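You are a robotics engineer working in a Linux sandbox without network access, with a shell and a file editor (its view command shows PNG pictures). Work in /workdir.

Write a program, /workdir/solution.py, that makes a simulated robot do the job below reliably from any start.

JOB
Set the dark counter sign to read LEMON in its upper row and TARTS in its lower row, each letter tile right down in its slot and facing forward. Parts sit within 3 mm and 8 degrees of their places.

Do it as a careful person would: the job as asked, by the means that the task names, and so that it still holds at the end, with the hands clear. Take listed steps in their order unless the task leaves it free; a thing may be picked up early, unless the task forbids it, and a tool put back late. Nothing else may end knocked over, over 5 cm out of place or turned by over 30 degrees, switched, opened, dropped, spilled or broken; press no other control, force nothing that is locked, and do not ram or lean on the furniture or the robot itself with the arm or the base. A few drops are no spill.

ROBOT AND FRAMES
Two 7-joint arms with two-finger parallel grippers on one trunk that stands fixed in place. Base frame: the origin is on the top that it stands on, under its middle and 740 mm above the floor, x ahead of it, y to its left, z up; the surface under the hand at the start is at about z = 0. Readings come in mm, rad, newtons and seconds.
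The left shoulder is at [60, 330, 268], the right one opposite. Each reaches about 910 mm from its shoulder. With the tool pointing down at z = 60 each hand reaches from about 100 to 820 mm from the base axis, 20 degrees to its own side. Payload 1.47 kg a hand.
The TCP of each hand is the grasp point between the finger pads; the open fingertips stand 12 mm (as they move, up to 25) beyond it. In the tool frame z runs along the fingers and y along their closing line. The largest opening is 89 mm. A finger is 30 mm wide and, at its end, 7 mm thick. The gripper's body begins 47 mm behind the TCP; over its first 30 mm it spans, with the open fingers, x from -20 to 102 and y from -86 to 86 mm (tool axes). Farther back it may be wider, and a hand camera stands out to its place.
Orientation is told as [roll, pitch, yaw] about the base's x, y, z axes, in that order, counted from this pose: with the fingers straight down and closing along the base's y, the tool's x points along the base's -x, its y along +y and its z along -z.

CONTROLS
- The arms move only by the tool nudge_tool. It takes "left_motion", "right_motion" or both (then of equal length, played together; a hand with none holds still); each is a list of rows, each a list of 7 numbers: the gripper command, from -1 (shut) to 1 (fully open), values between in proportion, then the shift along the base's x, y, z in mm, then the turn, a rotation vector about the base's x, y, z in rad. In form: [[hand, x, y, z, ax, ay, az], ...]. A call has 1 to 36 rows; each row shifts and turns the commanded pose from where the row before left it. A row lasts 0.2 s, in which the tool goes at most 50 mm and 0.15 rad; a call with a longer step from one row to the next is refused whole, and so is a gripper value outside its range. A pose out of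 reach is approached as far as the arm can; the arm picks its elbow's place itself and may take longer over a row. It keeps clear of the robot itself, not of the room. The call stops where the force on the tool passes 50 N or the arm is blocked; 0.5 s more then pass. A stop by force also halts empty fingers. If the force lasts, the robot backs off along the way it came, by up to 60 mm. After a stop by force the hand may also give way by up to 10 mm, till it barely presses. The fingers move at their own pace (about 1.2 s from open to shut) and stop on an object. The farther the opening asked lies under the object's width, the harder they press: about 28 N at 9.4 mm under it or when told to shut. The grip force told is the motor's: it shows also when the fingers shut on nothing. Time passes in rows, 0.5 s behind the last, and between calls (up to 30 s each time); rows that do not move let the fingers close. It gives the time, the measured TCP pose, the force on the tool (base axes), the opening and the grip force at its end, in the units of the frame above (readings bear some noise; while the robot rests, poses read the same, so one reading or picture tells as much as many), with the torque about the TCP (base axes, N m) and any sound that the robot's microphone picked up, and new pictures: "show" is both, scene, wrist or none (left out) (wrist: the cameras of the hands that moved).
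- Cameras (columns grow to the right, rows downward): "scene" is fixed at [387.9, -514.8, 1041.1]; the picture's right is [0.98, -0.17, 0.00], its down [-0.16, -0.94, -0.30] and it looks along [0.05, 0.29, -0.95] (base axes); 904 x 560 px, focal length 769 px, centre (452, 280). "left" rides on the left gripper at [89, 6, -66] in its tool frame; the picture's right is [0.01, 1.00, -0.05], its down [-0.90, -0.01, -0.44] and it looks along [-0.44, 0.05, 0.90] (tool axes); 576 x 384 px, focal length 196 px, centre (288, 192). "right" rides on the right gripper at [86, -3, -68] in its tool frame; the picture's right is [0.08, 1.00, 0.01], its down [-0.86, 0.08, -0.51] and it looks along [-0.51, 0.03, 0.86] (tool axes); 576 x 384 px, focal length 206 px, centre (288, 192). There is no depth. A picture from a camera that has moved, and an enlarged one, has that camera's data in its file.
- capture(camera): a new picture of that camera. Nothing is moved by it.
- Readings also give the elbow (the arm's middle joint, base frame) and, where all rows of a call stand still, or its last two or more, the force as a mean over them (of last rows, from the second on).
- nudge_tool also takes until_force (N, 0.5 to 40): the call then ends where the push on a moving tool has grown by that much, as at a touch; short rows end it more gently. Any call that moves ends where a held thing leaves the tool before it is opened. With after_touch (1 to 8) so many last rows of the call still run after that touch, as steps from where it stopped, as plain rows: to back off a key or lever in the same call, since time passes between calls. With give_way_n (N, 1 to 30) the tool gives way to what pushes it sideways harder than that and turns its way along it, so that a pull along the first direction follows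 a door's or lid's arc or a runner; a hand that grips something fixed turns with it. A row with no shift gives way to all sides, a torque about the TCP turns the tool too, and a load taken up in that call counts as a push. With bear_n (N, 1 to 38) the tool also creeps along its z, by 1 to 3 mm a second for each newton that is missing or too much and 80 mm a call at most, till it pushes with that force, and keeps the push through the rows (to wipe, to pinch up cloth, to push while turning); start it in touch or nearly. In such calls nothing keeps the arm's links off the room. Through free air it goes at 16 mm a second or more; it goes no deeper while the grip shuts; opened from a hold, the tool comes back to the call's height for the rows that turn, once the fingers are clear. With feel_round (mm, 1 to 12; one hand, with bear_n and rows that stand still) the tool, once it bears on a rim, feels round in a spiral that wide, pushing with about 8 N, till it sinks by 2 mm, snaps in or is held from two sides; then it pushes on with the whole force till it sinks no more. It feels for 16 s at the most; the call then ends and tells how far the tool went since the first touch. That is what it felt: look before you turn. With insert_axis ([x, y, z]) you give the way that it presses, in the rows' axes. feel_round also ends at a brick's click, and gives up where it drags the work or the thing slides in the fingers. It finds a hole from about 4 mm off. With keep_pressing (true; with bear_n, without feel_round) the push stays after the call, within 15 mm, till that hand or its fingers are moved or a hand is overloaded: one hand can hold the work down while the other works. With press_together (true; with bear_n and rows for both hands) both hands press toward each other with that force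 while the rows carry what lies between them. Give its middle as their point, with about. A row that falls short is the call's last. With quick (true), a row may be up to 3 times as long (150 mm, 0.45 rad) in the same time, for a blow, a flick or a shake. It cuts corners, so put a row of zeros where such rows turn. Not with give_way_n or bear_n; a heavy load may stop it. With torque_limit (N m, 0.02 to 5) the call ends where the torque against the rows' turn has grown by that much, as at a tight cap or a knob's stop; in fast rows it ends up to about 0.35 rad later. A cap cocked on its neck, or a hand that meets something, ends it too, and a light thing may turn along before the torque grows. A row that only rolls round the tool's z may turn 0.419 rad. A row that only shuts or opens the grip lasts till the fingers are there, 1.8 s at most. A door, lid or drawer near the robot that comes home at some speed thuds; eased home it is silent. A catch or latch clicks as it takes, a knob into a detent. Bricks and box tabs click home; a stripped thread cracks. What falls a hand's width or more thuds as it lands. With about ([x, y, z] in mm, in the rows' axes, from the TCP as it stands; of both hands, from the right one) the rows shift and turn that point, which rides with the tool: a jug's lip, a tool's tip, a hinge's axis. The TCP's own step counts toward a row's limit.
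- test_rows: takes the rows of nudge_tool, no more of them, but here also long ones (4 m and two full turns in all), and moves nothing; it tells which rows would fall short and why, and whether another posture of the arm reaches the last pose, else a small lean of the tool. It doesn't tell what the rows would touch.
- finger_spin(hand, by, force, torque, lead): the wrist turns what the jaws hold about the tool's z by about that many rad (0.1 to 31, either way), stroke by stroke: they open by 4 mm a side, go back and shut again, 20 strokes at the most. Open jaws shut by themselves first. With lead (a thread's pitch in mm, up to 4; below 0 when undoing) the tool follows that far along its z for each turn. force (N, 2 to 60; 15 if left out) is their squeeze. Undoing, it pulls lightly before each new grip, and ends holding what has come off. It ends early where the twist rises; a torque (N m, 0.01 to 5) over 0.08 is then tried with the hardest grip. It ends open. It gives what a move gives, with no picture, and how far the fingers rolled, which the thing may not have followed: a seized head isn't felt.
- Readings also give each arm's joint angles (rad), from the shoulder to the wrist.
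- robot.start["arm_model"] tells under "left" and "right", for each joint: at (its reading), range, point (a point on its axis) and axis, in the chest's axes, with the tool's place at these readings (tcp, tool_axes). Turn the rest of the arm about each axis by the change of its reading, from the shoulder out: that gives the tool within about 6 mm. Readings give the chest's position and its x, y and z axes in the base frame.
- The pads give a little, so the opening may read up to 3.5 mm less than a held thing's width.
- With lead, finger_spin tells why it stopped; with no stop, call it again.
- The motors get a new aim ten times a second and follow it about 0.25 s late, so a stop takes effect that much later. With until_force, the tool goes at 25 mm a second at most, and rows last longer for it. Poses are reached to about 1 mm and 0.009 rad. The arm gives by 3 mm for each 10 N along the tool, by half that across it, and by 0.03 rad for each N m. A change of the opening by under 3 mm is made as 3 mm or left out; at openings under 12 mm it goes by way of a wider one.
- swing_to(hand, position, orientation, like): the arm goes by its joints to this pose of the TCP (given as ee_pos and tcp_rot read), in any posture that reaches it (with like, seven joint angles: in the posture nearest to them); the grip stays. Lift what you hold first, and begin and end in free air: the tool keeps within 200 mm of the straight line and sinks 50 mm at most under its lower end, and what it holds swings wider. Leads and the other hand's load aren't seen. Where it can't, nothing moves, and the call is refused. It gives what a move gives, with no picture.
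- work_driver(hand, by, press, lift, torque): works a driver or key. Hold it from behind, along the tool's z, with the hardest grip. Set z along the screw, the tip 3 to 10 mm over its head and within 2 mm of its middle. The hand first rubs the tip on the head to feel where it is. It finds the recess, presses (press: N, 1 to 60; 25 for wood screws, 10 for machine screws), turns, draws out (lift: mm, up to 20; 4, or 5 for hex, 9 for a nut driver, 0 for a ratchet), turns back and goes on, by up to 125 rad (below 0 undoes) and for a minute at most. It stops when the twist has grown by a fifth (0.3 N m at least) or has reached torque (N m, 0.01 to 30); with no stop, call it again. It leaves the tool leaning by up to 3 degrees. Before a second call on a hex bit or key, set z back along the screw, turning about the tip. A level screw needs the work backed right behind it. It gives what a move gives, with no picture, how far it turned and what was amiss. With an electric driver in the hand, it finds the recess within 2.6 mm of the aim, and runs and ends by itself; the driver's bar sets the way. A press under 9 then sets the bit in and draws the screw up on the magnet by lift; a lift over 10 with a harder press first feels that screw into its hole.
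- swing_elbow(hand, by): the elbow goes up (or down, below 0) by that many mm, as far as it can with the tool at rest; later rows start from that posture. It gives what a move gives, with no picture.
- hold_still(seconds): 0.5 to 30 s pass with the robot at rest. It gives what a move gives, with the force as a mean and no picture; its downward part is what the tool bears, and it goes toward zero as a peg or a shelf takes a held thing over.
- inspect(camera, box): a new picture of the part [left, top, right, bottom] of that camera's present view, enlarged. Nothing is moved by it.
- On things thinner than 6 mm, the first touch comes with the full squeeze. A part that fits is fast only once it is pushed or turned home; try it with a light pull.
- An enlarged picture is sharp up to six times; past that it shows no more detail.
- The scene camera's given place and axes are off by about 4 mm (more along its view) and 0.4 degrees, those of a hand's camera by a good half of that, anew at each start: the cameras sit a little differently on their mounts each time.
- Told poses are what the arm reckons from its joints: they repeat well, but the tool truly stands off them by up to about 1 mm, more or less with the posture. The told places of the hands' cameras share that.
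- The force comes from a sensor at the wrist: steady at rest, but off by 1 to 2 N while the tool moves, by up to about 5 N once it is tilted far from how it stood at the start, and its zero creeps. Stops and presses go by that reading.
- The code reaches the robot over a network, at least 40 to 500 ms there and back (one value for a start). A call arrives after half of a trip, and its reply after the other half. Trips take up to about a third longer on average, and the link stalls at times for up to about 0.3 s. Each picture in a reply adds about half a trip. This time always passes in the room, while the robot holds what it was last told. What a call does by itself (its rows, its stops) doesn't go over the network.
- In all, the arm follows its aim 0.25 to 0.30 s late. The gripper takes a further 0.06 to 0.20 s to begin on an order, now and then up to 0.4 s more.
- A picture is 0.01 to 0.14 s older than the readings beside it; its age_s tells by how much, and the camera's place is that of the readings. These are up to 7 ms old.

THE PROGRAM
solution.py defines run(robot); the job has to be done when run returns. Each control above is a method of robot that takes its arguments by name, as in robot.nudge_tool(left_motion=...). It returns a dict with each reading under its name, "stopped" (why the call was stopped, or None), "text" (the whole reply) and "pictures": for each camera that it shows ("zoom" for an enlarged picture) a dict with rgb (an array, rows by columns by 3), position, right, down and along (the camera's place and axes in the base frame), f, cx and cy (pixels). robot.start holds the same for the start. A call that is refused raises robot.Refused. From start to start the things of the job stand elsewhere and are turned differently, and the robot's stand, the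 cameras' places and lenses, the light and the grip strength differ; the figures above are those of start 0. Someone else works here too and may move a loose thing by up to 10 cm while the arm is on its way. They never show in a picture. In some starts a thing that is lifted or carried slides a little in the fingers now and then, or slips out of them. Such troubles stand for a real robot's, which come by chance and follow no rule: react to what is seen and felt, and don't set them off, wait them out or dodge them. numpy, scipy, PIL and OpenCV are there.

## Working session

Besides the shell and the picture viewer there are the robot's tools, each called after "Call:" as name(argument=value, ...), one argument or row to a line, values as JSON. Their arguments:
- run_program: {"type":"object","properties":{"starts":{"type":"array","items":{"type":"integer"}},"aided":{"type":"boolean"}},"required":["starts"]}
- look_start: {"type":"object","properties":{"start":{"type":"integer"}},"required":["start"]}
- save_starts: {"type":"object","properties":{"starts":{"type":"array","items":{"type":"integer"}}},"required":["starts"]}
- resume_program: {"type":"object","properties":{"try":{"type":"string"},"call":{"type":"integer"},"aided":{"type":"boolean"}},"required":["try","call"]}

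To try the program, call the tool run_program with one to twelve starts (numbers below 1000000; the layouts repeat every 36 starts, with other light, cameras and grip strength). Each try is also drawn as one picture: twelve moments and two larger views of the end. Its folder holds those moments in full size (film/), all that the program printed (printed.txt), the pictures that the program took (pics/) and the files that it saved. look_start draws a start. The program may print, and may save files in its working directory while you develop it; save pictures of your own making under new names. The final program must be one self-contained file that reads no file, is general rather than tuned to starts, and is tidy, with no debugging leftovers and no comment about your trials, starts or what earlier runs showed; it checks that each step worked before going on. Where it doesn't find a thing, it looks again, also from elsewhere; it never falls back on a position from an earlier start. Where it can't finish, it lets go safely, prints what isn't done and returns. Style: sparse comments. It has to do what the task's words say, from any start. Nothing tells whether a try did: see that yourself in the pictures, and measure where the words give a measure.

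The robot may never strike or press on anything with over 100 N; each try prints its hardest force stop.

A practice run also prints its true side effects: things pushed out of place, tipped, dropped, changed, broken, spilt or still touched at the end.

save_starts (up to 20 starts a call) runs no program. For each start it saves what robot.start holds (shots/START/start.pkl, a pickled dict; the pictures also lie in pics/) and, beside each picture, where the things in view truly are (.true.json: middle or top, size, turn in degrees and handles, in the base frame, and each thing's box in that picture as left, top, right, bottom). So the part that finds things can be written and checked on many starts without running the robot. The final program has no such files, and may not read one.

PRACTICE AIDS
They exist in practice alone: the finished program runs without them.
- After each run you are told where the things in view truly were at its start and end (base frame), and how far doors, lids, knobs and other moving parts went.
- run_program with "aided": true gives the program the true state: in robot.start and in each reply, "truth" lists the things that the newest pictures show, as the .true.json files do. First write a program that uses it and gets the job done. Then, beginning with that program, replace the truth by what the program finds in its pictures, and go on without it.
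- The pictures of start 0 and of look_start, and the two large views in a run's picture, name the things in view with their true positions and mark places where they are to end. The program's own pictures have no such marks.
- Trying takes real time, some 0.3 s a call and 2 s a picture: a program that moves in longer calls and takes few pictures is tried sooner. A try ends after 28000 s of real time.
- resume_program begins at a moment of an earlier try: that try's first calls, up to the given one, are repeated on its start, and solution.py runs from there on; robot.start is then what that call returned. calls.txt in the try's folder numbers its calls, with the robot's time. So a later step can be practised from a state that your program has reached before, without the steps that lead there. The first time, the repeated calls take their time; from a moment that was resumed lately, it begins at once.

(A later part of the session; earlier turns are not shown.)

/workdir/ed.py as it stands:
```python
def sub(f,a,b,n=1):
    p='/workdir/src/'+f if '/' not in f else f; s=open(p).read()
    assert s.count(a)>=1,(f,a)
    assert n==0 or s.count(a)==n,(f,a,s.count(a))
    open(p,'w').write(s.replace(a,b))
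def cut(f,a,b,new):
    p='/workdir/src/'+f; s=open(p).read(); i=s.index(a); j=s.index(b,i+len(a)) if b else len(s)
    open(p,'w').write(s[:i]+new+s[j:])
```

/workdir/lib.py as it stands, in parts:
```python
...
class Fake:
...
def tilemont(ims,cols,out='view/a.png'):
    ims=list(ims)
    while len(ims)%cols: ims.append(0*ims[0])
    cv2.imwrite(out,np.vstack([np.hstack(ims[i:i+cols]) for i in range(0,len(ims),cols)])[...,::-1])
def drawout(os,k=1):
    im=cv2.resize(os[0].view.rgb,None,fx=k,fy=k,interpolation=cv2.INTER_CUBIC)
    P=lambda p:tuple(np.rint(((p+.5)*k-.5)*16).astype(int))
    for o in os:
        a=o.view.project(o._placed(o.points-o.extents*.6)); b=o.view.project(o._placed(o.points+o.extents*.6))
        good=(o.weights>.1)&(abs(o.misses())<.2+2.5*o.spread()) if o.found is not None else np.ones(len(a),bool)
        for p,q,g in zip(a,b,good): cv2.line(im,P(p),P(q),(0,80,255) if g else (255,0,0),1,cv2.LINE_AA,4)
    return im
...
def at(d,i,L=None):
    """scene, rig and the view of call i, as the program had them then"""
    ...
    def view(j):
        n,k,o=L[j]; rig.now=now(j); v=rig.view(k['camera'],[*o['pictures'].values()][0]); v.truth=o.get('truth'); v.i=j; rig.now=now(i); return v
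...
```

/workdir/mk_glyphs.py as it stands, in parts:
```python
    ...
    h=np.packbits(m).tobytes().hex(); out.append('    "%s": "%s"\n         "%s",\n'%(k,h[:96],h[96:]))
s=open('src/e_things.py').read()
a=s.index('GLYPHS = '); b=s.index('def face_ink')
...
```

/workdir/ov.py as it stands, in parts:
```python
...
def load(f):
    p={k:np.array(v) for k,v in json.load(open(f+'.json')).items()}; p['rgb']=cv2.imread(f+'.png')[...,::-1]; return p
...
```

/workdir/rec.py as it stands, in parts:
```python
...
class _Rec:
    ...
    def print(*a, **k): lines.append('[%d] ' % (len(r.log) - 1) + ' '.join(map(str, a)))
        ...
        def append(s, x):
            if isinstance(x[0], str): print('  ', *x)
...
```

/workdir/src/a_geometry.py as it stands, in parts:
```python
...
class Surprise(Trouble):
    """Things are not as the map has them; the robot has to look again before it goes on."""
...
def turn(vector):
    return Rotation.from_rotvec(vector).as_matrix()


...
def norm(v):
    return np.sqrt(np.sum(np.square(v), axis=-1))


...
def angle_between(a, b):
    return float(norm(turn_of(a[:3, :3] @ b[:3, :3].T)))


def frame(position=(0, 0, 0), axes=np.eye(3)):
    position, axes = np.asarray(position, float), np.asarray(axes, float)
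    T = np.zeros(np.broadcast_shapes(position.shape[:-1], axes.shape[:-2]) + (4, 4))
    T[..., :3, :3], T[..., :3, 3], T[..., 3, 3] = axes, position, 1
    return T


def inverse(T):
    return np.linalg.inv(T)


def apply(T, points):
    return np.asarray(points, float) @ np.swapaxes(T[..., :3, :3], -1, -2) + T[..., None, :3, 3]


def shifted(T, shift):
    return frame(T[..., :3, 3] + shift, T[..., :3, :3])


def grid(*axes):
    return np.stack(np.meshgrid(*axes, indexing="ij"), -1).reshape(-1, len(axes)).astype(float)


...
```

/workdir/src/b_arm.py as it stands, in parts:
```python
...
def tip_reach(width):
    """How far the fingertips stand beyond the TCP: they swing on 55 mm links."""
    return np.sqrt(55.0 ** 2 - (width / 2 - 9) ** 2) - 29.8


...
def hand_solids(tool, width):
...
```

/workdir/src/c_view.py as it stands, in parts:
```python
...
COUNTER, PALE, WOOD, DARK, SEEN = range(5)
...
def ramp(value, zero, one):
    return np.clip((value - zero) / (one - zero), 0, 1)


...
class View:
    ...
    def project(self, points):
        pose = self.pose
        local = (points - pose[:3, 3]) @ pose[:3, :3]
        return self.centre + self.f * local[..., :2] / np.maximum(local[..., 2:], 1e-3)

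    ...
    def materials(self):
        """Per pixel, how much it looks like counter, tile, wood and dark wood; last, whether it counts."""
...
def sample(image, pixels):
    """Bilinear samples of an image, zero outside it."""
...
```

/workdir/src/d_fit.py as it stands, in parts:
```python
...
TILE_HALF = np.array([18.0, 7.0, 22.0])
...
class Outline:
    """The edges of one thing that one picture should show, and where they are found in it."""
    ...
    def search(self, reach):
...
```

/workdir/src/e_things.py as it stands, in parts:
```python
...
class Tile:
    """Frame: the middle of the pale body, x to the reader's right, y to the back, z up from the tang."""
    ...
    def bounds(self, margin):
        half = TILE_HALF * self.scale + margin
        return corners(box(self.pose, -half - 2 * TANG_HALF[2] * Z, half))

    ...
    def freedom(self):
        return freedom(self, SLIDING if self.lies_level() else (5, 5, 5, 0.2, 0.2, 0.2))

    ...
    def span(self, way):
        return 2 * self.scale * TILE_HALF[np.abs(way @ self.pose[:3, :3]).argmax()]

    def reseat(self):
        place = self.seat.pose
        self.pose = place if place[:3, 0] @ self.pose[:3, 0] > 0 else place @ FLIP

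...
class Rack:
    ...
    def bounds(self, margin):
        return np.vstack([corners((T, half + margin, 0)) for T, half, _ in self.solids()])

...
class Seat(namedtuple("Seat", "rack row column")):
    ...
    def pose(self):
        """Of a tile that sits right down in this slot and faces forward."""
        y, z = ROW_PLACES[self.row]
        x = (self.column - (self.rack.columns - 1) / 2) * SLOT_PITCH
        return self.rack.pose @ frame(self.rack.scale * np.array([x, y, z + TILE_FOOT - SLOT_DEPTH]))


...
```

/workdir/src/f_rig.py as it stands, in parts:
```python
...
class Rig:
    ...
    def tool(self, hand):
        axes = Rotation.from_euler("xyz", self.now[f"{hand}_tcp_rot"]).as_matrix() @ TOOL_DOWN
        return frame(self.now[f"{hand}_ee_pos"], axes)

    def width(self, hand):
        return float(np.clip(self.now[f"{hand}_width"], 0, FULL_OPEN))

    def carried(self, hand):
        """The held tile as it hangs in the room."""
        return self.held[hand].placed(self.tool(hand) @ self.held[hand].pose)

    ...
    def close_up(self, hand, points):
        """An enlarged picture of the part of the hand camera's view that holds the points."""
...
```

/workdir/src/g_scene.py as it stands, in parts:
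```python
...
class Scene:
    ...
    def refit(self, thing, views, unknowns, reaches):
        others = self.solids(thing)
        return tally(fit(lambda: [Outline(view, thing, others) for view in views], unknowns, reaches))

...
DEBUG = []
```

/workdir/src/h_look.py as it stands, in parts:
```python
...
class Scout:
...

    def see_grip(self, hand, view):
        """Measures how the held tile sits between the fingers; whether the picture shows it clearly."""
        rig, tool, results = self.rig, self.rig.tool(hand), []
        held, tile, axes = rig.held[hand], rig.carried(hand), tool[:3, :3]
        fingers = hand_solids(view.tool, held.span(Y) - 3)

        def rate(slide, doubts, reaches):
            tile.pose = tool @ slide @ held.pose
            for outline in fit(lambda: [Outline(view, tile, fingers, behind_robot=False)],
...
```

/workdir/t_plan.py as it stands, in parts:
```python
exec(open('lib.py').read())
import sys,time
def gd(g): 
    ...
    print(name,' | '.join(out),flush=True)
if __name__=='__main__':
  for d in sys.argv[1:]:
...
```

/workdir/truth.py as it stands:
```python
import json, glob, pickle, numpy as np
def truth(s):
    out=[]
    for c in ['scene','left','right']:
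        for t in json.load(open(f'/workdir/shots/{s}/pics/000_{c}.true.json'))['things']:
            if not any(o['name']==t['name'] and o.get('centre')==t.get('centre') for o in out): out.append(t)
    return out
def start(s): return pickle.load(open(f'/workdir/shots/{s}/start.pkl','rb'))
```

Call:
run_program(
  starts=[0,1,29],
  aided=true,
)

```text
start 0: the program ran to its end; ended at 1047 s after 457 calls; force stops 0; side effects: none; picture: runs/020_start0/film.png
truly, at the start (base frame, mm): counter sign middle [434.0, -139.0, 25.0], turned 134.0 degrees; letter t tile middle [629.0, -504.0, 26.0], turned 93.0 degrees; letter a tile middle [643.0, -225.0, 66.0], turned 129.0 degrees; letter r tile middle [170.0, -108.0, 66.0], turned 104.0 degrees; letter t tile middle [536.0, -409.0, 26.0], turned -122.0 degrees; letter s tile middle [442.0, -366.0, 26.0], turned -29.0 degrees; letter l tile middle [148.0, -24.0, 66.0], turned 105.0 degrees; letter e tile middle [99.0, -37.0, 38.0], turned 105.0 degrees; letter m tile middle [696.0, -294.0, 66.0], turned 129.0 degrees; letter o tile middle [110.0, -79.0, 38.0], turned 104.0 degrees; letter n tile middle [290.0, -158.0, 26.0], turned -60.0 degrees; sign card middle [666.0, -77.0, 94.0], turned -48.0 degrees; letter c tile middle [159.0, -66.0, 66.0], turned -75.0 degrees; letter h tile middle [181.0, -150.0, 66.0], turned -75.0 degrees; letter p tile middle [669.0, -259.0, 66.0], turned -52.0 degrees; letter block middle [138.0, -94.0, 25.0], turned -75.0 degrees
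truly, at the end (base frame, mm): counter sign middle [351.0, -43.0, 25.0], turned -155.0 degrees; letter t tile middle [327.0, 75.0, 26.0], turned 0.0 degrees; letter a tile middle [645.0, -226.0, 66.0], turned 128.0 degrees; letter r tile middle [341.0, -22.0, 38.0], turned -155.0 degrees; letter t tile middle [536.0, -409.0, 26.0], turned -122.0 degrees; letter s tile middle [400.0, -244.0, 6.0], turned -125.0 degrees; letter l tile middle [148.0, -24.0, 66.0], turned 105.0 degrees; letter e tile middle [401.0, -48.0, 66.0], turned -155.0 degrees; letter m tile middle [698.0, -295.0, 66.0], turned 128.0 degrees; letter o tile middle [110.0, -79.0, 38.0], turned 104.0 degrees; letter n tile middle [329.0, -226.0, 17.0], turned -69.0 degrees; letter h tile middle [181.0, -150.0, 66.0], turned -75.0 degrees; letter c tile middle [159.0, -66.0, 66.0], turned -75.0 degrees; letter block middle [138.0, -94.0, 25.0], turned -75.0 degrees; letter p tile middle [671.0, -260.0, 66.0], turned -52.0 degrees; letter block middle [663.0, -294.0, 25.0], turned -52.0 degrees
early: the arm fell short
[350] surveyed 13 805.1
[356] Trying again: a move ended early: stopped in row 22 (right hand): the force on the tool changed by as much as was asked; the commanded pose now 
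[385] surveyed 12 885.0
[398] rival [ 527. -162.   64.] 0.45 0 47
[400] rival [ 527. -162.   65.] 0.59 0 76
[402] rival [ 527. -163.   64.] 0.65 0 77
[404] rival [ 526. -163.   63.] 0.64 0.68 77
[406] rival [ 526. -163.   62.] 0.65 0 77
[414] Trying again: the tile has left the fingers
[418] Trying again: a swing ended early: stopped (right hand): the held thing left the tool; the commanded pose is now the measured one
[444] surveyed 14 1007.8
[456] Trying again: a tile is not seen where it should be
[457] Not set: L (letter 1 of LEMON), E (letter 2 of LEMON), M (letter 3 of LEMON), O (letter 4 of LEMON), N (letter 5 of LEMON), T (letter 1 of TARTS
[457] calls 458 pics 185 real 1169 cpu 286

start 1: the program ran to its end; ended at 710 s after 330 calls; force stops 0; side effects: none; picture: runs/020_start1/film.png
truly, at the start (base frame, mm): counter sign middle [450.0, -192.0, 25.0], turned -175.0 degrees; letter t tile middle [308.0, -457.0, 25.0], turned 60.0 degrees; letter a tile middle [457.0, 113.0, 66.0], turned 120.0 degrees; letter r tile middle [474.0, -418.0, 66.0], turned 90.0 degrees; letter t tile middle [324.0, -375.0, 25.0], turned -26.0 degrees; letter s tile middle [303.0, -312.0, 25.0], turned 164.0 degrees; letter l tile middle [282.0, 267.0, 25.0], turned 167.0 degrees; letter e tile middle [501.0, 38.0, 66.0], turned 120.0 degrees; letter m tile middle [435.0, 50.0, 37.0], turned 120.0 degrees; letter o tile middle [474.0, -330.0, 66.0], turned 90.0 degrees; letter n tile middle [278.0, 29.0, 25.0], turned -102.0 degrees; letter p tile middle [474.0, -374.0, 66.0], turned -90.0 degrees; letter c tile middle [479.0, 76.0, 66.0], turned -60.0 degrees; letter h tile middle [522.0, 0.0, 66.0], turned -60.0 degrees; letter block middle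 [446.0, -396.0, 25.0], turned -90.0 degrees; letter u tile middle [474.0, -461.0, 66.0], turned -90.0 degrees
truly, at the end (base frame, mm): counter sign middle [451.0, -189.0, 25.0], turned -175.0 degrees; letter t tile middle [406.0, -169.0, 37.0], turned -175.0 degrees; letter a tile middle [226.0, -100.0, 25.0], turned 0.0 degrees; letter r tile middle [449.0, -165.0, 37.0], turned -175.0 degrees; letter t tile middle [536.0, -158.0, 37.0], turned -174.0 degrees; letter s tile middle [303.0, -312.0, 25.0], turned 164.0 degrees; letter l tile middle [282.0, 267.0, 25.0], turned 167.0 degrees; letter e tile middle [501.0, 38.0, 66.0], turned 120.0 degrees; letter m tile middle [435.0, 50.0, 37.0], turned 120.0 degrees; letter o tile middle [474.0, -330.0, 66.0], turned 90.0 degrees; letter n tile middle [278.0, 29.0, 25.0], turned -102.0 degrees; letter c tile middle [479.0, 76.0, 66.0], turned -60.0 degrees; letter h tile middle [522.0, 0.0, 66.0], turned -60.0 degrees; letter block middle [466.0, 43.0, 25.0], turned -60.0 degrees; letter p tile middle [474.0, -374.0, 66.0], turned -90.0 degrees; letter u tile middle [474.0, -461.0, 66.0], turned -90.0 degrees
[58] surveyed 14 100.0
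[167] Trying again: the tile has slid in the fingers
[175] Trying again: the tile has slid in the fingers
[183] Trying again: the tile has slid in the fingers
[201] surveyed 13 406.6
[210] Trying again: the tile has slid in the fingers
[218] Trying again: the tile has slid in the fingers
[226] Trying again: the tile has slid in the fingers
[249] surveyed 13 514.4
[260] Trying again: the tile has slid in the fingers
[268] Trying again: the tile has slid in the fingers
[276] Trying again: the tile has slid in the fingers
[298] surveyed 13 628.3
[314] Trying again: the tile has slid in the fingers
[330] Not set: L (letter 1 of LEMON), E (letter 2 of LEMON), M (letter 3 of LEMON), O (letter 4 of LEMON), N (letter 5 of LEMON), A (letter 2 of TARTS
[330] calls 331 pics 147 real 801 cpu 181

start 29: the program ran to its end; ended at 2524 s after 1126 calls; force stops 0; side effects: none; picture: runs/020_start29/film.png
truly, at the start (base frame, mm): counter sign middle [423.0, 110.0, 18.0], turned -31.0 degrees; letter t tile middle [53.0, 74.0, 19.0], turned -47.0 degrees; letter a tile middle [785.0, 180.0, 59.0], turned -15.0 degrees; letter r tile middle [268.0, -74.0, 59.0], turned 3.0 degrees; letter t tile middle [195.0, 135.0, 19.0], turned -131.0 degrees; letter s tile middle [279.0, 164.0, 19.0], turned -36.0 degrees; letter l tile middle [757.0, 240.0, 30.0], turned -15.0 degrees; letter e tile middle [798.0, 229.0, 30.0], turned 165.0 degrees; letter m tile middle [702.0, 202.0, 59.0], turned 165.0 degrees; letter o tile middle [181.0, -78.0, 59.0], turned 3.0 degrees; letter n tile middle [591.0, 166.0, 19.0], turned 161.0 degrees; letter h tile middle [660.0, 213.0, 59.0], turned 165.0 degrees; sign card middle [413.0, -246.0, 81.0], turned -161.0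 degrees; letter p tile middle [225.0, -76.0, 59.0], turned -177.0 degrees; letter c tile middle [743.0, 191.0, 59.0], turned 165.0 degrees; letter block middle [730.0, 223.0, 18.0], turned 165.0 degrees
truly, at the end (base frame, mm): counter sign middle [644.0, 76.0, 18.0], turned 179.0 degrees; letter t tile middle [601.0, 98.0, 31.0], turned 179.0 degrees; letter a tile middle [688.0, 97.0, 31.0], turned 179.0 degrees; letter r tile middle [645.0, 98.0, 31.0], turned 180.0 degrees; letter t tile middle [731.0, 96.0, 31.0], turned 179.0 degrees; letter s tile middle [279.0, 164.0, 19.0], turned -36.0 degrees; letter l tile middle [730.0, 45.0, 59.0], turned 179.0 degrees; letter e tile middle [687.0, 46.0, 59.0], turned 179.0 degrees; letter m tile middle [374.0, 76.0, 19.0], turned 45.0 degrees; letter o tile middle [181.0, -78.0, 59.0], turned 3.0 degrees; letter n tile middle [398.0, -50.0, 19.0], turned -90.0 degrees; letter p tile middle [225.0, -76.0, 59.0], turned -177.0 degrees; letter u tile middle [138.0, -80.0, 59.0], turned -177.0 degrees; letter block middle [202.0, -50.0, 18.0], turned -177.0 degrees; sign card middle [413.0, -246.0, 81.0], turned -161.0 degrees; letter h tile middle [660.0, 213.0, 59.0], turned 165.0 degrees
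eyed 13 2074.3
[950] Trying again: a move ended early: the arm fell short
[988] Trying again: the sign is not to be seen
[1021] surveyed 15 2266.6
[1024] Trying again: a swing ended early: stopped (right hand): the held thing left the tool; the commanded pose is now the measured one
[1024] Trying again: the tile has left the fingers
[1057] surveyed 15 2355.1
[1060] rival [337.  26.   6.] 0.69 1.0 58
[1061] rival [-13. 285.  -2.] 0.76 0 29
[1070] Trying again: a swing ended early: stopped (right hand): the held thing left the tool; the commanded pose is now the measured one
[1070] Trying again: the tile has left the fingers
[1101] surveyed 15 2452.7
[1104] rival [-10. 281.  -2.] 0.59 0 37
[1124] Trying again: the other arm cannot make way
[1126] Not set: M (letter 3 of LEMON), O (letter 4 of LEMON), N (letter 5 of LEMON), S (letter 5 of TARTS).
[1126] calls 1127 pics 379 real 2964 cpu 796
```

```bash
cd /workdir && grep -v -e '   rack' -e '   tile' runs/020_start0/out.txt | cut -c1-160 | head -64; echo; grep -v -e '   rack' -e '   tile' runs/020_start1/out.txt | cut -c1-140 | head -48
```

```text
[61] calibrated [0.89 1.   1.   1.   0.98 1.   0.97 1.   1.   1.   1.   1.  ] [ 4.349e+02 -1.387e+02 -4.000e-01] 227.6
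[61] surveyed 14 104.9
[92] carry E [100. -37.  43.] right 2.7 [ 0.3  0.  -1. ] [ 446. -189.   72.] 157.0
[101]    width 0.1 [-0.2, 0.3, -0.2] 27.7
[111]    grip same 1.0 [ 0.  -0.1  0. ]
[114]    grip same 1.0 [ 0. -0.  0.]
[116]    touch [0.2 0.1 8.5] [0.8, 0.0, -2.1] 205.2
[117]    feel [-3.7  1.1  0.4] 222.6 
[119]    push [-3.   1.7 -2.8] [1.3, -3.4, 6.0] 
[121]    sits 0.98 45 1.4
[132]    press 1.3
[133] carry S [ 442. -367.   32.] right 0.8 [ 0.  0. -1.] [388. -59.  43.] 255.1
[139]    width 0.1 [-0.1, -0.1, -0.3] 28.2
[143]    grip 0.93 2 [ 1.6  0.1 -4.7] [-0.2 -0.1  0. ]
[145]    grip same 0.93 [0.  0.2 0. ]
[148]    grip same 0.93 [0.  0.1 0. ]
[150]    touch [ 0.   0.  15.2] [-0.6, 0.2, 0.3] 288.3
[151]    feel [-0.9  0.1  5.9] 293.8  it sank and bears again, or is held from two sides; the com
[152]    push [-0.2  1.   4.7] [-0.2, 0.1, 0.7]  the force on the tool changed
[154]    sits 0.8 45 1.3
[156] Trying again: a tile is not seen where it should be
[176]    viewpoint no free way for the arm
[183] surveyed 14 353.4
[183] carry R [ 170. -108.   72.] left 0.9 [ 0.  0. -1.] [ 452. -124.   43.] 353.4
[193]    width 0.1 [-0.3, -0.1, 0.3] 28.1
[196]    grip same 1.0 [ 0. -0.  0.]
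[199]    grip same 1.0 [ 0.  -0.1  0. ]
[201]    touch [ 0.3 -0.1  9.2] [-0.1, -0.7, 0.2] 413.9
[202]    feel [2.1 1.2 2.5] 431.3 
[204]    push [ 2.3 -0.4  0.8] [2.6, -0.5, 6.3] 
[206]    sits 0.89 27 -0.5
[208] Trying again: a tile is not seen where it should be
[232] surveyed 14 485.8
[232] carry T [ 630. -504.   32.] right 0.8 [ 0.  0. -1.] [ 510. -188.   43.] 485.8
[238]    width 0.1 [0.7, 0.4, 0.1] 28.0
[241]    grip 0.93 1 [ 2.1 -0.5 -4.6] [ 0.1 -0.3 -0.1]
[243]    grip same 0.85 [0.  0.2 0. ]
[246]    grip 0.93 1 [ 1.  -0.2 -0.2] [ 0.2  0.1 -0.1]
[248]    touch [ 0.3  0.3 15.5] [0.4, 0.3, 0.7] 540.2
[249]    feel [ 2.2 -2.   7.8] 557.5 
[250] Trying again: the tile does not find its slot
[272] surveyed 13 597.1
[274]    grip same 0.93 [ 0. -0.  0.]
[277]    grip same 1.0 [ 0.  -0.1 -0. ]
[279]    touch [ 0.2  0.9 15.2] [0.2, 0.2, 0.6] 631.5
[280]    feel [ 2.1 -3.   8.2] 648.9 
[281] Trying again: the tile does not find its slot
[283]    grip same 0.93 [-0.   0.1 -0. ]
[284] newcomer 400.0
[284] Trying again: something new stands in the way
[308] surveyed 13 695.5
[310]    grip same 0.93 [-0.  -0.1 -0. ]
[313]    grip same 1.0 [-0.  -0.2 -0. ]
[315]    touch [ 0.1  0.6 15.1] [0.7, 0.2, 0.8] 726.1
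[316]    feel [ 1.3 -4.1  7.8] 743.5 
[318] Trying again: a move ended early: the arm fell short
[350] surveyed 13 805.1
[353]    grip same 1.0 [-0.  -0.3 -0. ]
[356] Trying again: a move ended early: stopped in row 22 (right hand): the force on the tool changed by as much as was asked; the commanded pose now lies on th
[385] surveyed 12 885.0
[387]    grip same 0.85 [-0.   0.1 -0. ]
[390]    grip 0.93 2 [-0.7 -0.1 -0.7] [-0.  -0.7 -0. ]
[398] rival [ 527. -162.   64.] 0.45 0 47
[400] rival [ 527. -162.   65.] 0.59 0 76

[58] calibrated [0.96 1.   1.   0.95 0.97 0.96 0.94 1.   1.   0.94 1.   1.  ] [ 450.1 -191.8   -0.7] 229.1
[58] surveyed 14 100.0
[86] carry T [ 324. -375.   32.] right 0.7 [ 0.  0. -1.] [ 534. -160.   43.] 146.9
[92]    width -0.1 [0.2, -0.2, -0.2] 27.8
[95]    grip same 0.93 [0.  0.1 0. ]
[98]    grip same 1.0 [ 0.  -0.4  0. ]
[100]    touch [0.  0.4 9.2] [-0.2, -0.2, 0.2] 180.2
[101]    feel [1.5 0.5 1.9] 197.6 
[103]    push [ 2.3  0.5 -1.8] [0.2, 3.2, 4.8] 
[105]    sits 0.89 45 0.6
[107] carry T [ 309. -457.   32.] right 0.3 [ 0.  0. -1.] [ 405. -170.   43.] 205.5
[113]    width -0.1 [0.1, -0.1, -0.2] 27.9
[116]    grip same 0.93 [ 0. -0.  0.]
[119]    grip 1.0 3 [ 1.3 -0.2 -0.2] [-0.  -0.1 -0. ]
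[121]    touch [ 0.7 -0.1  9.5] [0.2, 0.1, 0.0] 233.3
[122]    feel [0.9 0.3 3.6] 250.6 
[124]    push [ 2.7  0.8 -3.6] [1.8, -2.5, 8.8] 
[126]    sits 0.98 45 0.4
[128] carry R [ 474. -417.   72.] right 0.2 [ 0.  0. -1.] [ 450. -166.   43.] 259.0
[134]    width -0.1 [-0.1, -0.2, 0.0] 27.4
[137]    grip 0.93 1 [ 1.7  0.4 -1.2] [-0.2 -1.1  0.1]
[139]    grip same 0.93 [-0.   0.1 -0. ]
[142]    grip same 0.93 [ 0.  -0.3  0. ]
[144]    touch [ 0.2 -0.1 11.1] [0.1, 0.0, 0.3] 285.7
[145]    feel [0.1 1.6 5.9] 302.8 
[147]    push [ 2.4  1.6 -3.4] [2.0, -0.1, 7.8] 
[149]    sits 0.93 45 0.4
[151] carry A [458. 113.  72.] left 0.7 [ 0.  0. -1.] [ 493. -161.   43.] 311.6
[159]    width -0.1 [0.2, 0.3, 0.1] 27.7
[163]    grip same 0.93 [0.  0.1 0. ]
[166]    grip 1.0 88 [-9.4  0.  -1.5] [ -0.  -13.8   0. ]
[167] Trying again: the tile has slid in the fingers
[169]    grip 0.93 3 [11.5 -0.4 -0.7] [-0.1 13.7 -0.1]
[171]    grip same 0.93 [ 0.  -0.3  0. ]
[174]    grip 0.98 26 [ 0.5 -0.5 -7.7] [  0.  -11.8  -0.1]
[175] Trying again: the tile has slid in the fingers
[177]    grip 0.93 3 [ 0.1 -0.   6.5] [-0.1 11.  -0. ]
[179]    grip same 0.85 [ 0.  -0.2  0. ]
[182]    grip 0.95 26 [ 0.7 -0.3 -8.5] [  0.  -10.8  -0.1]
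[183] Trying again: the tile has slid in the fingers
[198]    viewpoint the other arm cannot make way
[198]    viewpoint the other arm cannot make way
[201] surveyed 13 406.6
[204]    grip 0.93 7 [ 0.6 -0.2  7.7] [-0.2 10.7 -0. ]
[206]    grip same 0.93 [-0.  -0.5 -0. ]
[209]    grip 0.84 385 [-0.6 -0.5 -3.6] [-0.  -2.2 -0.1]
[210] Trying again: the tile has slid in the fingers
[212]    grip 0.93 6 [-0.1  0.1  4.8] [-0.2  1.9  0. ]
```

```bash
cd /workdir && cat > t_calls.py <<'E'
from lib import *
import sys
L=pickle.load(open(sys.argv[1]+'/log.pkl','rb'))
for r in sys.argv[2:]:
    a,b=map(int,r.split('-'))
    for i in range(a,min(b+1,len(L))):
        n,k,o=L[i]; h=k.get('hand') or k.get('camera') or ('left' if 'left_motion' in k else 'right')
        if not isinstance(o,dict): print(i,n,h,'REFUSED',o[:60]); continue
        if n in('inspect','capture'):
            p=next(np.array(x[2][h+'_ee_pos']) for x in L[i::-1] if isinstance(x[2],dict) and 'left_ee_pos' in x[2])
            print(i,n,h,[(t['name'][:8],t['centre'],t['yaw'],t.get('tilt')) for t in o.get('truth') or [] if 'centre' in t and norm(np.array(t['centre'])[:2]-p[:2])<(120 if 'counter' in t['name'] else 30)]); continue
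        m=np.array(k.get(h+'_motion',[[0]*7]))
        print(i,n[:5],h,m[:,1:4].sum(0).round(1),o[h+'_ee_pos'],o[h+'_contact_force'],o[h+'_width'],o['time_s'],(o['stopped'] or '')[24:70])
E
python3 t_calls.py runs/020_start1 119-126 142-149; python3 t_calls.py runs/020_start0 148-156
cat > t_grip.py <<'E'
from lib import *
import sys
ims=[]
for a in sys.argv[1:]:
    d,i=a.split(':'); d='runs/'+d; i=int(i)
    st,sc,rig,v=at(d,i)
    hand=v.camera.name
    if 'fit' in os.environ: st.scout.see_grip(hand,v); print(DEBUG[-1])
    t=rig.carried(hand)
    tr=min([x for x in v.truth if 'tile' in x['name']],key=lambda x:norm(x['centre']-t.pose[:3,3]))
    print(i,'truth-believed',tr['centre']-(t.pose@[0,0,-6*sc.scale,1])[:3],tr['tilt'], rig.width(hand))
    o=Outline(v,t,hand_solids(v.tool,t.span(v.tool[:3,1])-3),behind_robot=False); o.search(1.0)
    ims.append(drawout([o]))
tilemont(ims,3)
E
sed -i 's/^import sys/import sys,os/' t_grip.py; python3 t_grip.py 020_start0:143 020_start0:241 020_start0:196 020_start1:163 020_start1:166 020_start1:137
```

```text
119 inspect right [('counter ', [451.0, -190.0, 25.0], -175.0, 0), ('letter t', [405.0, -170.0, 61.0], -175.0, 0)]
120 nudge right [-1.3 -0.6 -8.5] [404.4, -171.3, 81.7] [0.1, -0.1, -0.3] 13.2 231.1 
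121 nudge right [  0.   0. -18.] [404.9, -171.0, 75.3] [0.2, 0.1, 0.0] 13.2 233.3 hand): the force on the tool changed by as muc
122 nudge right [0. 0. 0.] [405.1, -170.6, 69.4] [-0.7, -3.4, 10.3] 13.2 250.6 
123 nudge right [  0.    0.  -12.6] [406.9, -170.1, 62.2] [-2.5, -5.0, 20.2] 13.2 253.2 
124 nudge right [0.  0.  5.4] [406.9, -170.1, 62.2] [1.8, -2.5, 8.8] 13.2 254.1 
125 nudge right [0. 0. 0.] [406.9, -170.2, 62.2] [0.0, -0.3, -0.2] 23.2 255.8 
126 inspect right [('counter ', [451.0, -190.0, 25.0], -175.0, 0), ('letter t', [406.0, -170.0, 37.0], -176.0, 0)]
142 inspect right [('counter ', [451.0, -190.0, 25.0], -175.0, 0), ('letter r', [448.0, -167.0, 60.0], -175.0, 1)]
143 nudge right [-0.2 -0.2 -8.4] [447.9, -167.7, 81.7] [-0.1, -0.2, -0.1] 13.2 283.6 
144 nudge right [  0.   0. -18.] [447.9, -167.0, 76.8] [0.1, 0.0, 0.3] 13.2 285.7 hand): the force on the tool changed by as muc
145 nudge right [0. 0. 0.] [447.8, -165.3, 71.6] [-2.8, -1.0, 10.0] 13.2 302.8 
146 nudge right [  0.    0.  -14.9] [450.1, -165.2, 62.3] [-4.0, -3.6, 20.1] 13.2 305.5 
147 nudge right [0.  0.  5.6] [450.1, -165.3, 62.3] [2.0, -0.1, 7.8] 13.2 306.5 
148 nudge right [0. 0. 0.] [450.1, -165.3, 62.2] [0.0, -0.1, -0.1] 23.2 308.2 
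149 inspect right [('counter ', [451.0, -189.0, 25.0], -175.0, 0), ('letter r', [449.0, -165.0, 37.0], -175.0, 0)]
148 inspect right [('counter ', [432.0, -139.0, 25.0], 134.0, 0), ('letter s', [391.0, -61.0, 57.0], 134.0, 0)]
149 nudge right [-0.5 -0.3 -8.1] [390.6, -61.7, 78.6] [-0.5, 0.5, 0.1] 13.3 286.9 
150 nudge right [  0.   0. -18.] [390.5, -61.7, 77.2] [-0.6, 0.2, 0.3] 13.3 288.3 hand): the force on the tool changed by as muc
151 nudge right [0. 0. 0.] [389.6, -61.6, 67.9] [-0.1, 0.6, -1.0] 13.3 293.8 hand): it sank and bears again, or is held fro
152 nudge right [  0.    0.  -14.9] [390.3, -60.7, 66.7] [-0.2, 0.1, 0.7] 13.3 296.3 hand): the force on the tool changed by as muc
153 nudge right [0. 0. 0.] [390.3, -60.7, 66.6] [0.1, 0.3, 0.1] 23.0 297.8 
154 inspect right [('counter ', [433.0, -140.0, 25.0], 134.0, 0), ('letter s', [390.0, -61.0, 38.0], 134.0, 1)]
155 nudge right [  0.2  -1.  122.3] [390.0, -62.5, 189.3] [-0.2, 0.2, -0.1] 23.0 300.7 
156 inspect right [('counter ', [433.0, -140.0, 25.0], 134.0, 0), ('letter s', [390.0, -61.0, 38.0], 134.0, 1)]
143 truth-believed [ 0.7  -0.88  0.57] 0 13.3
241 truth-believed [-0.42  1.86 -0.33] 0 13.3
196 truth-believed [-0.95  0.06 -0.94] 0 13.3
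163 truth-believed [-0.53 -0.2  -1.22] 0 13.2
166 truth-believed [-0.89  0.23 -1.71] 0 13.2
137 truth-believed [ 0.05 -0.3  -0.51] 0 13.2
```

View /workdir/view/a.png

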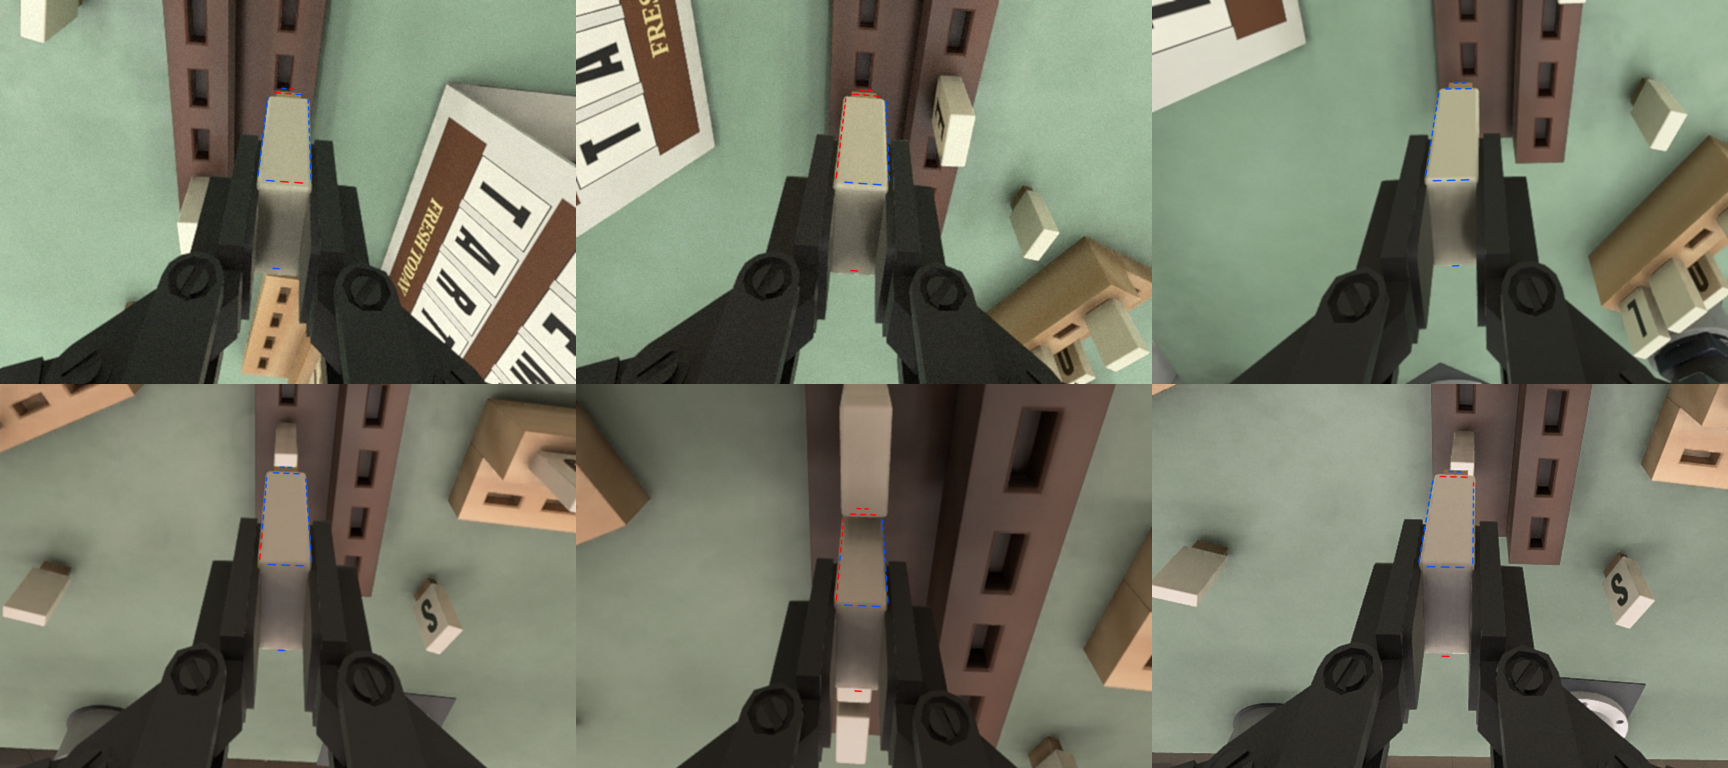

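```bash
cd /workdir && grep -B2 'is not seen where' runs/020_start*/out.txt | cut -c1-130 | head -24; python3 - <<'E'
from ed import *
cut('h_look.py','    def see_grip(self',None,'''    def see_grip(self, hand):
        """Measures how the held tile sits between the fingers; whether the picture shows it clearly."""
        rig, tile = self.rig, self.rig.held[hand]
        section = Section(rig.close_up(hand, rig.carried(hand).bounds(18)), rig.tool(hand), tile)
        clearness, pose = section.search()
        DEBUG.append(("grip", round(clearness, 2), (pose - tile.pose)[:3, 3].round(1), round(57.3 * angle_between(pose, tile.pose), 1)))
        if clearness > 2:
            tile.pose = pose
        return clearness > 2

    def height_in_slot(self, tile, view):
        """How far the picture shows the tile above its place in the slot."""
        results = []
        for lift in (0, 3.5, 7, 10):
            tile.pose = shifted(tile.pose, lift * Z)
            sinking = freedom(tile, (0.03, 0.3, 2, 0.005, 0.002, 0.02), tile.pose[:3, :3])
            match, count = self.scene.refit(tile, [view], [sinking], (3, 2, 1.2, 0.8))
            results.append((match * (count > 10) - 0.005 * lift, (tile.pose - tile.seat.pose)[2, 3]))
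            tile.reseat()
        match, height = max(results)
        DEBUG.append(("sits", round(match, 2), count, round(height, 1)))
        if match < 0.5:
            raise Surprise("the tile is not seen in its slot")
        return height
''')
open('src/e_things.py','a').write('''

class Section:
    """What a picture says of the plane between the fingers, in which a held tile can shift and turn.

    Points of that plane are complex numbers x + iz in the tool's frame.
    """
    STEP, REACH = 0.3, 56.0

    def __init__(self, view, tool, tile):
        self.tile, self.middle = tile, self.flat(tile.pose[:3, 3])
        eye, half = apply(inverse(tool), [view.eye])[0], tile.span(Y) / 2
        self.eye = self.flat(eye)
        self.ahead = self.middle - self.eye
        steps = np.arange(-self.REACH, self.REACH, self.STEP)
        spots = self.eye + self.ahead * np.exp((steps[::5, None] + 1j * steps) / abs(self.ahead))

        def seen(image, *ys):
            points = [np.stack([spots.real, 0 * spots.real + y, spots.imag], -1) for y in ys]
            return sample(image, view.project(apply(tool, np.array(points)))).mean(0)

        strips = np.outer((-1, 1), np.linspace(0.3, 4.5, 7) if half < 10 else np.linspace(half - 4, half - 1.3, 7))
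        colours = ndimage.gaussian_filter1d([seen(view.contrasts, *ys) for ys in strips], 1.0, axis=2, order=1)
        self.creases = ramp(norm(colours).min(0), 0.003, 0.02)
        sharp = norm(colours - ndimage.median_filter(colours, (1, 1, 13, 1))).min(0)
        self.rims = np.sqrt(ramp(sharp, 0.006, 0.06))
        self.marks = ndimage.maximum_filter1d(ramp(sharp, 0.012, 0.04), 5)
        self.marks += seen(view.materials[..., COUNTER], *strips[:, 3])
        self.flanks = sum(ramp(norm(seen(view.contrasts, s * (half + 0.6)) - seen(view.contrasts, s * (half - 0.9))), 0.03, 0.3)
                          for s in (-1, 1)) / 2
        self.flanks[(spots.real < 18) & (spots.imag < tip_reach(2 * half) + 2)] = 0.6

    @staticmethod
    def flat(point):
        return point[..., 0] + 1j * point[..., 2]

    def at(self, image, points):
        place = (np.log((points - self.eye) / self.ahead) * abs(self.ahead) + self.REACH * (1 + 1j)) / self.STEP
        return sample(image.astype(np.float32), np.stack([place.imag, place.real / 5], -1))

    def rate(self, shifts, angles):
        """How well the tile's three corners in sight, and the two sides between them, show after these slides."""
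        arms = self.flat((self.tile.pose[:3, :3] * TILE_HALF * self.tile.scale).T)
        arms = np.exp(1j * angles)[:, None] * arms[np.abs(arms) > 2]
        middle = (self.middle + shifts)[:, None]
        arms = arms * np.sign(((self.eye - middle) / arms).real)
        near = middle + arms.sum(1, keepdims=True)
        ends = near - 2 * arms
        shown = ((self.eye - near) / arms[:, ::-1]).real > 0
        ends = np.where(shown, ends, near)
        inset = np.minimum(2.2 / abs(self.ahead) / (np.abs(np.angle((ends - self.eye) / (near - self.eye))) + 1e-9), 0.5)
        sides = near[..., None] + (ends - near)[..., None] * np.linspace(inset, 1 - inset, 16, axis=-1)
        return (self.at(self.rims, ends).sum(1) + 0.7 * self.at(self.creases, near[:, 0])
                + self.at(self.flanks, sides).mean(2).sum(1) - 0.8 * (self.at(self.marks, sides).max(2) * (inset < 0.5)).sum(1))

    def search(self):
        """The best rating and the tile's pose that has it; small slides are the likelier."""
        across, along, angles = grid(np.arange(-22, 22.1, 0.55), np.arange(-22, 22.1, 2.2), np.arange(-0.6, 0.61, 0.04)).T
        shifts, random = (along + 1j * across) * self.ahead / abs(self.ahead), np.random.default_rng(0)
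        for size in (0.6, 0.3, 0.15, 0):
            ratings = self.rate(shifts, angles)
            best = np.argsort(0.12 * np.log1p(np.abs(shifts) ** 2 + (40 * angles) ** 2) - ratings)[:60]
            steps = size * random.normal(size=(3, 50, 60)) * (np.arange(50) > 0)[:, None]
            shifts, angles = (shifts[best] + steps[0] + 1j * steps[1]).ravel(), (angles[best] + steps[2] / 30).ravel()
        pose = self.tile.pose
        return ratings[best[0]], frame(pose[:3, 3] + shifts[0].real * X + shifts[0].imag * Z, turn(-angles[0] * Y) @ pose[:3, :3])
''')
E
cat > t_sec.py <<'E'
from lib import *
import sys,os,time
# dataset of in-hand pictures with truth
def collect(ds):
    out=[]
    for d in ds:
        for l in open(d+'/out.txt'):
            if ']    grip' in l:
                i=int(l[1:l.index(']')]); st,sc,rig,v=at(d,i); h=v.camera.name
                if not rig.held[h]: continue
                t=rig.carried(h)
                if t.pose[2,3]<125: continue
                tr=min([x for x in v.truth if 'tile' in x['name']],key=lambda x:norm(x['centre']-t.pose[:3,3]))
                v.materials; v.contrasts
                out.append((d[5:]+':%d'%i,v,rig.tool(h),rig.held[h].pose,sc.scale,tr))
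    return out
if __name__=='__main__':
    import lib
    D=collect(sys.argv[1:]); rng=np.random.default_rng(1); ims=[]
    for name,v,tool,pose,s,tr in D:
        res=[]
        true=np.array(tr['centre'])
        for k in range(3):
            p=pose if k==0 else frame(pose[:3,3]+rng.uniform(-9,9,3)*(X+Z),turn(rng.uniform(-.2,.2)*Y)@pose[:3,:3])
            t0=time.time(); c,P=Section(v,tool,Tile(p,s)).search(); W=tool@P
            e=((W@[0,0,-6*s,1])[:3]-true)@W[:3,:3]; tilt=np.degrees(np.arccos(min(1,W[2,2])))
            bad=norm(e[[0,2]])>2.8 or abs(tilt-tr['tilt'])>3
            res.append('%.1f %4.1f %4.1f %3.0f%s'%(c,e[0],e[2],tilt-tr['tilt'],'!' if bad else ' '))
            if bad and len(ims)<6 and (not ims or last!=name):
                last=name; ims.append(drawout([Outline(v,Tile(W,s),[],behind_robot=False)])); cv2.putText(ims[-1],name,(5,20),0,.6,(255,0,0),2)
        print(name,' | '.join(res))
    print(time.time()-t0)
    if ims: tilemont(ims,3)
E
python3 t_sec.py runs/020_start0 runs/020_start1 runs/020_start29
```

```text
runs/020_start0/out.txt-[156]    rack 0.98 170 [0.4 0.6 0.5] 0.1
runs/020_start0/out.txt-[156]    tile 1.0 45 [-0.6  0.6  2.7] 0.5
runs/020_start0/out.txt:[156] Trying again: a tile is not seen where it should be
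--
runs/020_start0/out.txt-[208]    rack 0.93 230 [-0.1  0.1  0.5] 0.0
runs/020_start0/out.txt-[208]    tile 1.0 45 [ 0.3 -1.   2.4] 0.3
runs/020_start0/out.txt:[208] Trying again: a tile is not seen where it should be
--
runs/020_start0/out.txt-[454] carry N [ 331. -232.   17.] right 2.9 [ 0.7  0.  -0.7] [200. 125.  32.] 1033.5
runs/020_start0/out.txt-[456]    tile 0.0 0 [0. 0. 0.] 0.0
runs/020_start0/out.txt:[456] Trying again: a tile is not seen where it should be
--
runs/020_start29/out.txt-[368] carry A [537. 126.  -2.] left 6.2 [0.  0.7 0.7] [250.  75.  -2.] 806.0
runs/020_start29/out.txt-[370]    tile 0.0 0 [0. 0. 0.] 0.0
runs/020_start29/out.txt:[370] Trying again: a tile is not seen where it should be
--
runs/020_start29/out.txt-[415] carry A [539. 128.   0.] left 7.0 [0.  0.7 0.7] [250.  75.  -2.] 927.1
runs/020_start29/out.txt-[420]    tile 0.0 0 [0. 0. 0.] 0.0
runs/020_start29/out.txt:[420] Trying again: a tile is not seen where it should be
020_start0:111 4.0 -0.1 -0.4   1  | 4.1 -8.2  3.1  15! | 4.0  2.5 -2.4   1!
020_start0:143 4.0 -0.6 -0.4   1  | 4.0 -0.9 -0.8   1  | 4.0 -0.8 -0.6   1 
020_start0:145 4.0 -0.4  0.4   1  | 4.0 -0.8  0.3   1  | 4.1 14.2  7.0  30!
020_start0:196 4.1 -0.2  0.2   1  | 4.1 -0.5  0.5   2  | 4.1  1.1 -1.1   2 
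020_start0:241 4.0 -0.7  0.5   1  | 4.1  0.2 -0.8   2  | 4.1  0.2 -0.4   1 
020_start0:243 4.1  0.0 -0.2   1  | 4.1 -0.6  0.4   1  | 4.1 -0.1  0.1   1 
020_start0:274 4.1 -0.4 -0.1   1  | 4.0  0.4 -0.8   5! | 4.1  0.2 -0.4   2 
020_start0:283 4.0 -0.7  0.2   1  | 4.1  0.5 -1.3   1  | 4.0 -0.2 -0.3   1 
020_start0:310 4.1 -0.3  0.6   1  | 4.1  0.1  0.2   1  | 4.1  0.2  0.3   1 
020_start0:353 4.0  0.3 -0.6   1  | 4.1  0.4 -0.5   1  | 4.1  0.4 -0.6   1 
020_start0:387 3.8  1.3 -0.7   1  | 3.8  2.2 -1.3   0  | 3.8  1.8 -1.1   0 
020_start1:95 4.1 -0.1  0.3   0  | 4.1  1.3 -1.5   1  | 4.1  0.1 -0.1   1 
020_start1:116 4.1  0.7 -0.4   0  | 4.1  2.5 -2.2   1! | 4.1  1.9 -1.8   1 
020_start1:137 4.1 -0.1 -0.4   0  | 4.1  0.3 -0.9   1  | 4.1 -0.4 -0.1   1 
020_start1:139 4.1 -0.0  0.1  -1  | 4.1  0.7 -0.6  -1  | 4.1  0.5 -0.3  -1 
020_start1:163 4.1 -0.1  0.4   0  | 4.1  0.6 -0.6   1  | 4.1 -0.5  0.8   1 
020_start1:169 4.1  0.9 -0.1  -1  | 4.1  0.4  0.4  -1  | 4.1  0.8  0.1  -1 
020_start1:171 4.1 -0.6  0.8   1  | 4.1 -0.7  0.9   1  | 4.1 -0.2  0.5   1 
020_start1:177 4.1  0.3  0.5  -1  | 4.1  0.5  0.1  -1  | 4.1 -0.0  1.0  -1 
020_start1:179 4.1 -0.3  1.3  -1  | 4.1  1.2  0.3  -0  | 4.1  1.0  0.1   1 
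020_start1:204 4.2 -1.4  1.1  -1  | 4.1 -0.8  0.5  -1  | 4.1 -0.8  0.6  -1 
020_start1:206 4.1 -0.1  0.4  -1  | 4.1  0.4  0.1  -1  | 4.1 -0.4  0.7  -1 
020_start1:212 4.1 -0.8  0.7  -0  | 4.1  0.6 -0.8  -0  | 4.2 -12.1  4.9  28!
020_start1:214 4.1  0.3  1.0  -1  | 4.1  2.0 -0.8  -0  | 4.1  0.5  0.6  -0 
020_start1:220 4.1 -1.5  1.4  -1  | 4.1 -1.0  0.8  -1  | 4.1 -0.8  0.5  -1 
020_start1:222 4.1 -0.3  1.2  -1  | 4.1 -0.1  1.0  -1  | 4.1 -0.2  1.3  -1 
020_start1:254 4.1  1.4 -1.7   1  | 4.0  1.1 -0.9  -0  | 4.1  1.3 -1.1  -0 
020_start1:256 3.9 -0.2  0.2  -1  | 3.9  0.5 -0.3   1  | 3.9 -0.0  0.0  -1 
020_start1:262 4.1 -1.1  0.6  -0  | 4.2 -1.5  1.1  -1  | 4.2 -1.4  0.9  -1 
020_start1:264 4.1  0.0  0.6  -1  | 4.1  1.0 -0.6   1  | 4.1  1.1 -0.4  -1 
020_start1:270 4.1 -1.5  1.5  -1  | 4.1 -1.2  1.3  -1  | 4.1 -1.4  1.3  -1 
020_start1:272 4.1  0.3  0.9   1  | 4.1 -0.3  1.3   1  | 4.1  0.0  1.0   1 
020_start1:305 4.1  1.3 -1.1  -2  | 4.1  1.3 -1.3  -1  | 4.1  2.0 -2.0  -1!
020_start1:310 4.1 -0.8  0.8  -1  | 4.1 -0.9  1.1  -1  | 4.1 -0.5  0.7  -1 
020_start1:319 4.1  2.6 -2.2  -1! | 4.1  1.8 -1.0  -2  | 4.1  1.5 -0.8  -2 
020_start1:321 4.1  1.4 -0.2  -2  | 4.1  1.8 -0.9   0  | 4.1  2.8 -1.7   0!
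020_start29:150 4.4  5.2 -3.4  18! | 4.4  4.7 -3.3  18! | 4.4  5.7 -3.5  18!
020_start29:171 4.1  0.2 -0.6   0  | 4.1  0.9 -0.8   1  | 4.1  1.9 -2.1   1!
020_start29:235 4.0  0.1  0.9   1  | 4.1  2.6 -0.6  -1  | 4.3 -11.3 -1.0  31!
020_start29:237 4.1 -0.0  0.5   0  | 4.1 -7.2  3.4  15! | 4.1 -0.4  0.7   1 
020_start29:247 4.5 -5.1 -7.6  -4! | 4.5 -5.2 -7.9  -4! | 4.5 -4.9 -7.8  -4!
020_start29:305 3.8  0.1  0.1   1  | 3.8  0.1  1.3   0  | 3.9  0.1  0.2   1 
020_start29:324 4.1 -0.1 -2.2   0  | 4.2 -0.1  2.6   2  | 4.3 -0.1  3.0   1!
020_start29:326 4.1  0.1  1.0   1  | 4.1  0.1  1.5   1  | 4.1  0.1  2.0   1 
020_start29:350 4.1  0.7 -0.8   1  | 4.1  0.5 -0.6   1  | 4.1  1.4 -1.4   1 
020_start29:467 4.5 -0.7 -1.1   2  | 4.3 -0.7 -1.0  -3  | 4.4 -0.7 -1.3   2 
020_start29:489 4.1 -0.6 -2.7   0  | 4.2 -0.6  0.0   1  | 4.1 -0.6 -2.2   0 
020_start29:491 4.3 -0.2  1.4   0  | 4.3 -0.2  2.5   1  | 4.3 -0.2  2.3   1 
020_start29:509 4.1  1.0 -0.4   0  | 4.1  2.6 -2.4   2! | 4.1  2.9 -2.6   2!
020_start29:511 4.1  1.2 -0.5   0  | 4.1  0.8 -0.0   1  | 4.1  1.0 -0.5   0 
020_start29:551 4.2  0.3  0.2  -1  | 4.2  0.2  0.2  -1  | 4.1  0.4 -0.1  -1 
020_start29:553 4.1  0.2 -0.7   0  | 4.1  0.7 -1.3   0  | 4.2  0.2 -0.6   0 
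020_start29:559 4.1  1.1 -0.5  -1  | 4.1  1.3 -0.6  -1  | 4.1  1.1 -0.6  -1 
020_start29:561 4.1  1.0 -0.8  -1  | 4.1  0.9 -0.8  -1  | 4.2  0.6 -0.5  -1 
020_start29:567 4.2  0.3  0.3  -1  | 4.2  0.2  0.4  -1  | 4.3  0.4  0.2  -1 
020_start29:569 4.2  0.4 -1.1  -1  | 4.1  0.2 -0.9  -1  | 4.2  0.4 -1.1  -1 
020_start29:619 4.2  1.1 -0.4  -1  | 4.3  0.8  0.3  -2  | 4.3  0.5  0.3  -1 
020_start29:621 4.3  0.8  0.0   1  | 4.3  1.0 -0.1   1  | 4.3  1.0 -0.1   1 
020_start29:661 4.2  0.4 -1.1  -0  | 4.2  1.3 -1.9   1  | 4.2  0.2 -0.8  -0 
020_start29:663 4.2  1.3 -0.2   1  | 4.3  1.2  0.1   1  | 4.2  1.3 -0.0   1 
020_start29:726 4.3 -0.0 -0.4  -1  | 4.3  0.3  0.1  -0  | 4.3  0.1  0.2  -0 
020_start29:755 4.2  0.0  0.2  -1  | 4.2 -0.1  0.0  -1  | 4.2  0.0 -0.1  -1 
020_start29:871 4.2  0.4 -1.8   1  | 4.1  0.4 -1.5   1  | 4.1  0.4 -1.1   1 
020_start29:873 4.2  0.1  0.9   1  | 4.2  0.1  1.1   1  | 4.1  0.1  0.9   0 
020_start29:893 4.1  1.4 -1.2   0  | 4.1  0.6 -0.4   0  | 4.1  0.5 -0.2   0 
020_start29:895 4.1  0.1 -0.5   1  | 4.1 -0.1 -0.3   0  | 4.1 -0.1 -0.3   1 
020_start29:940 4.1  0.5  0.3  -1  | 4.1  0.7 -0.0  -0  | 4.2  2.0 -1.8  -0 
020_start29:942 4.1  0.4 -0.2  -1  | 4.1  0.0  0.2  -1  | 4.1 -0.1  0.3  -1 
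020_start29:1116 4.0 -0.2 -0.6  -1  | 4.1 -0.2  2.0   0  | 4.2 -0.2 -10.5  20!
0.9088871479034424
```

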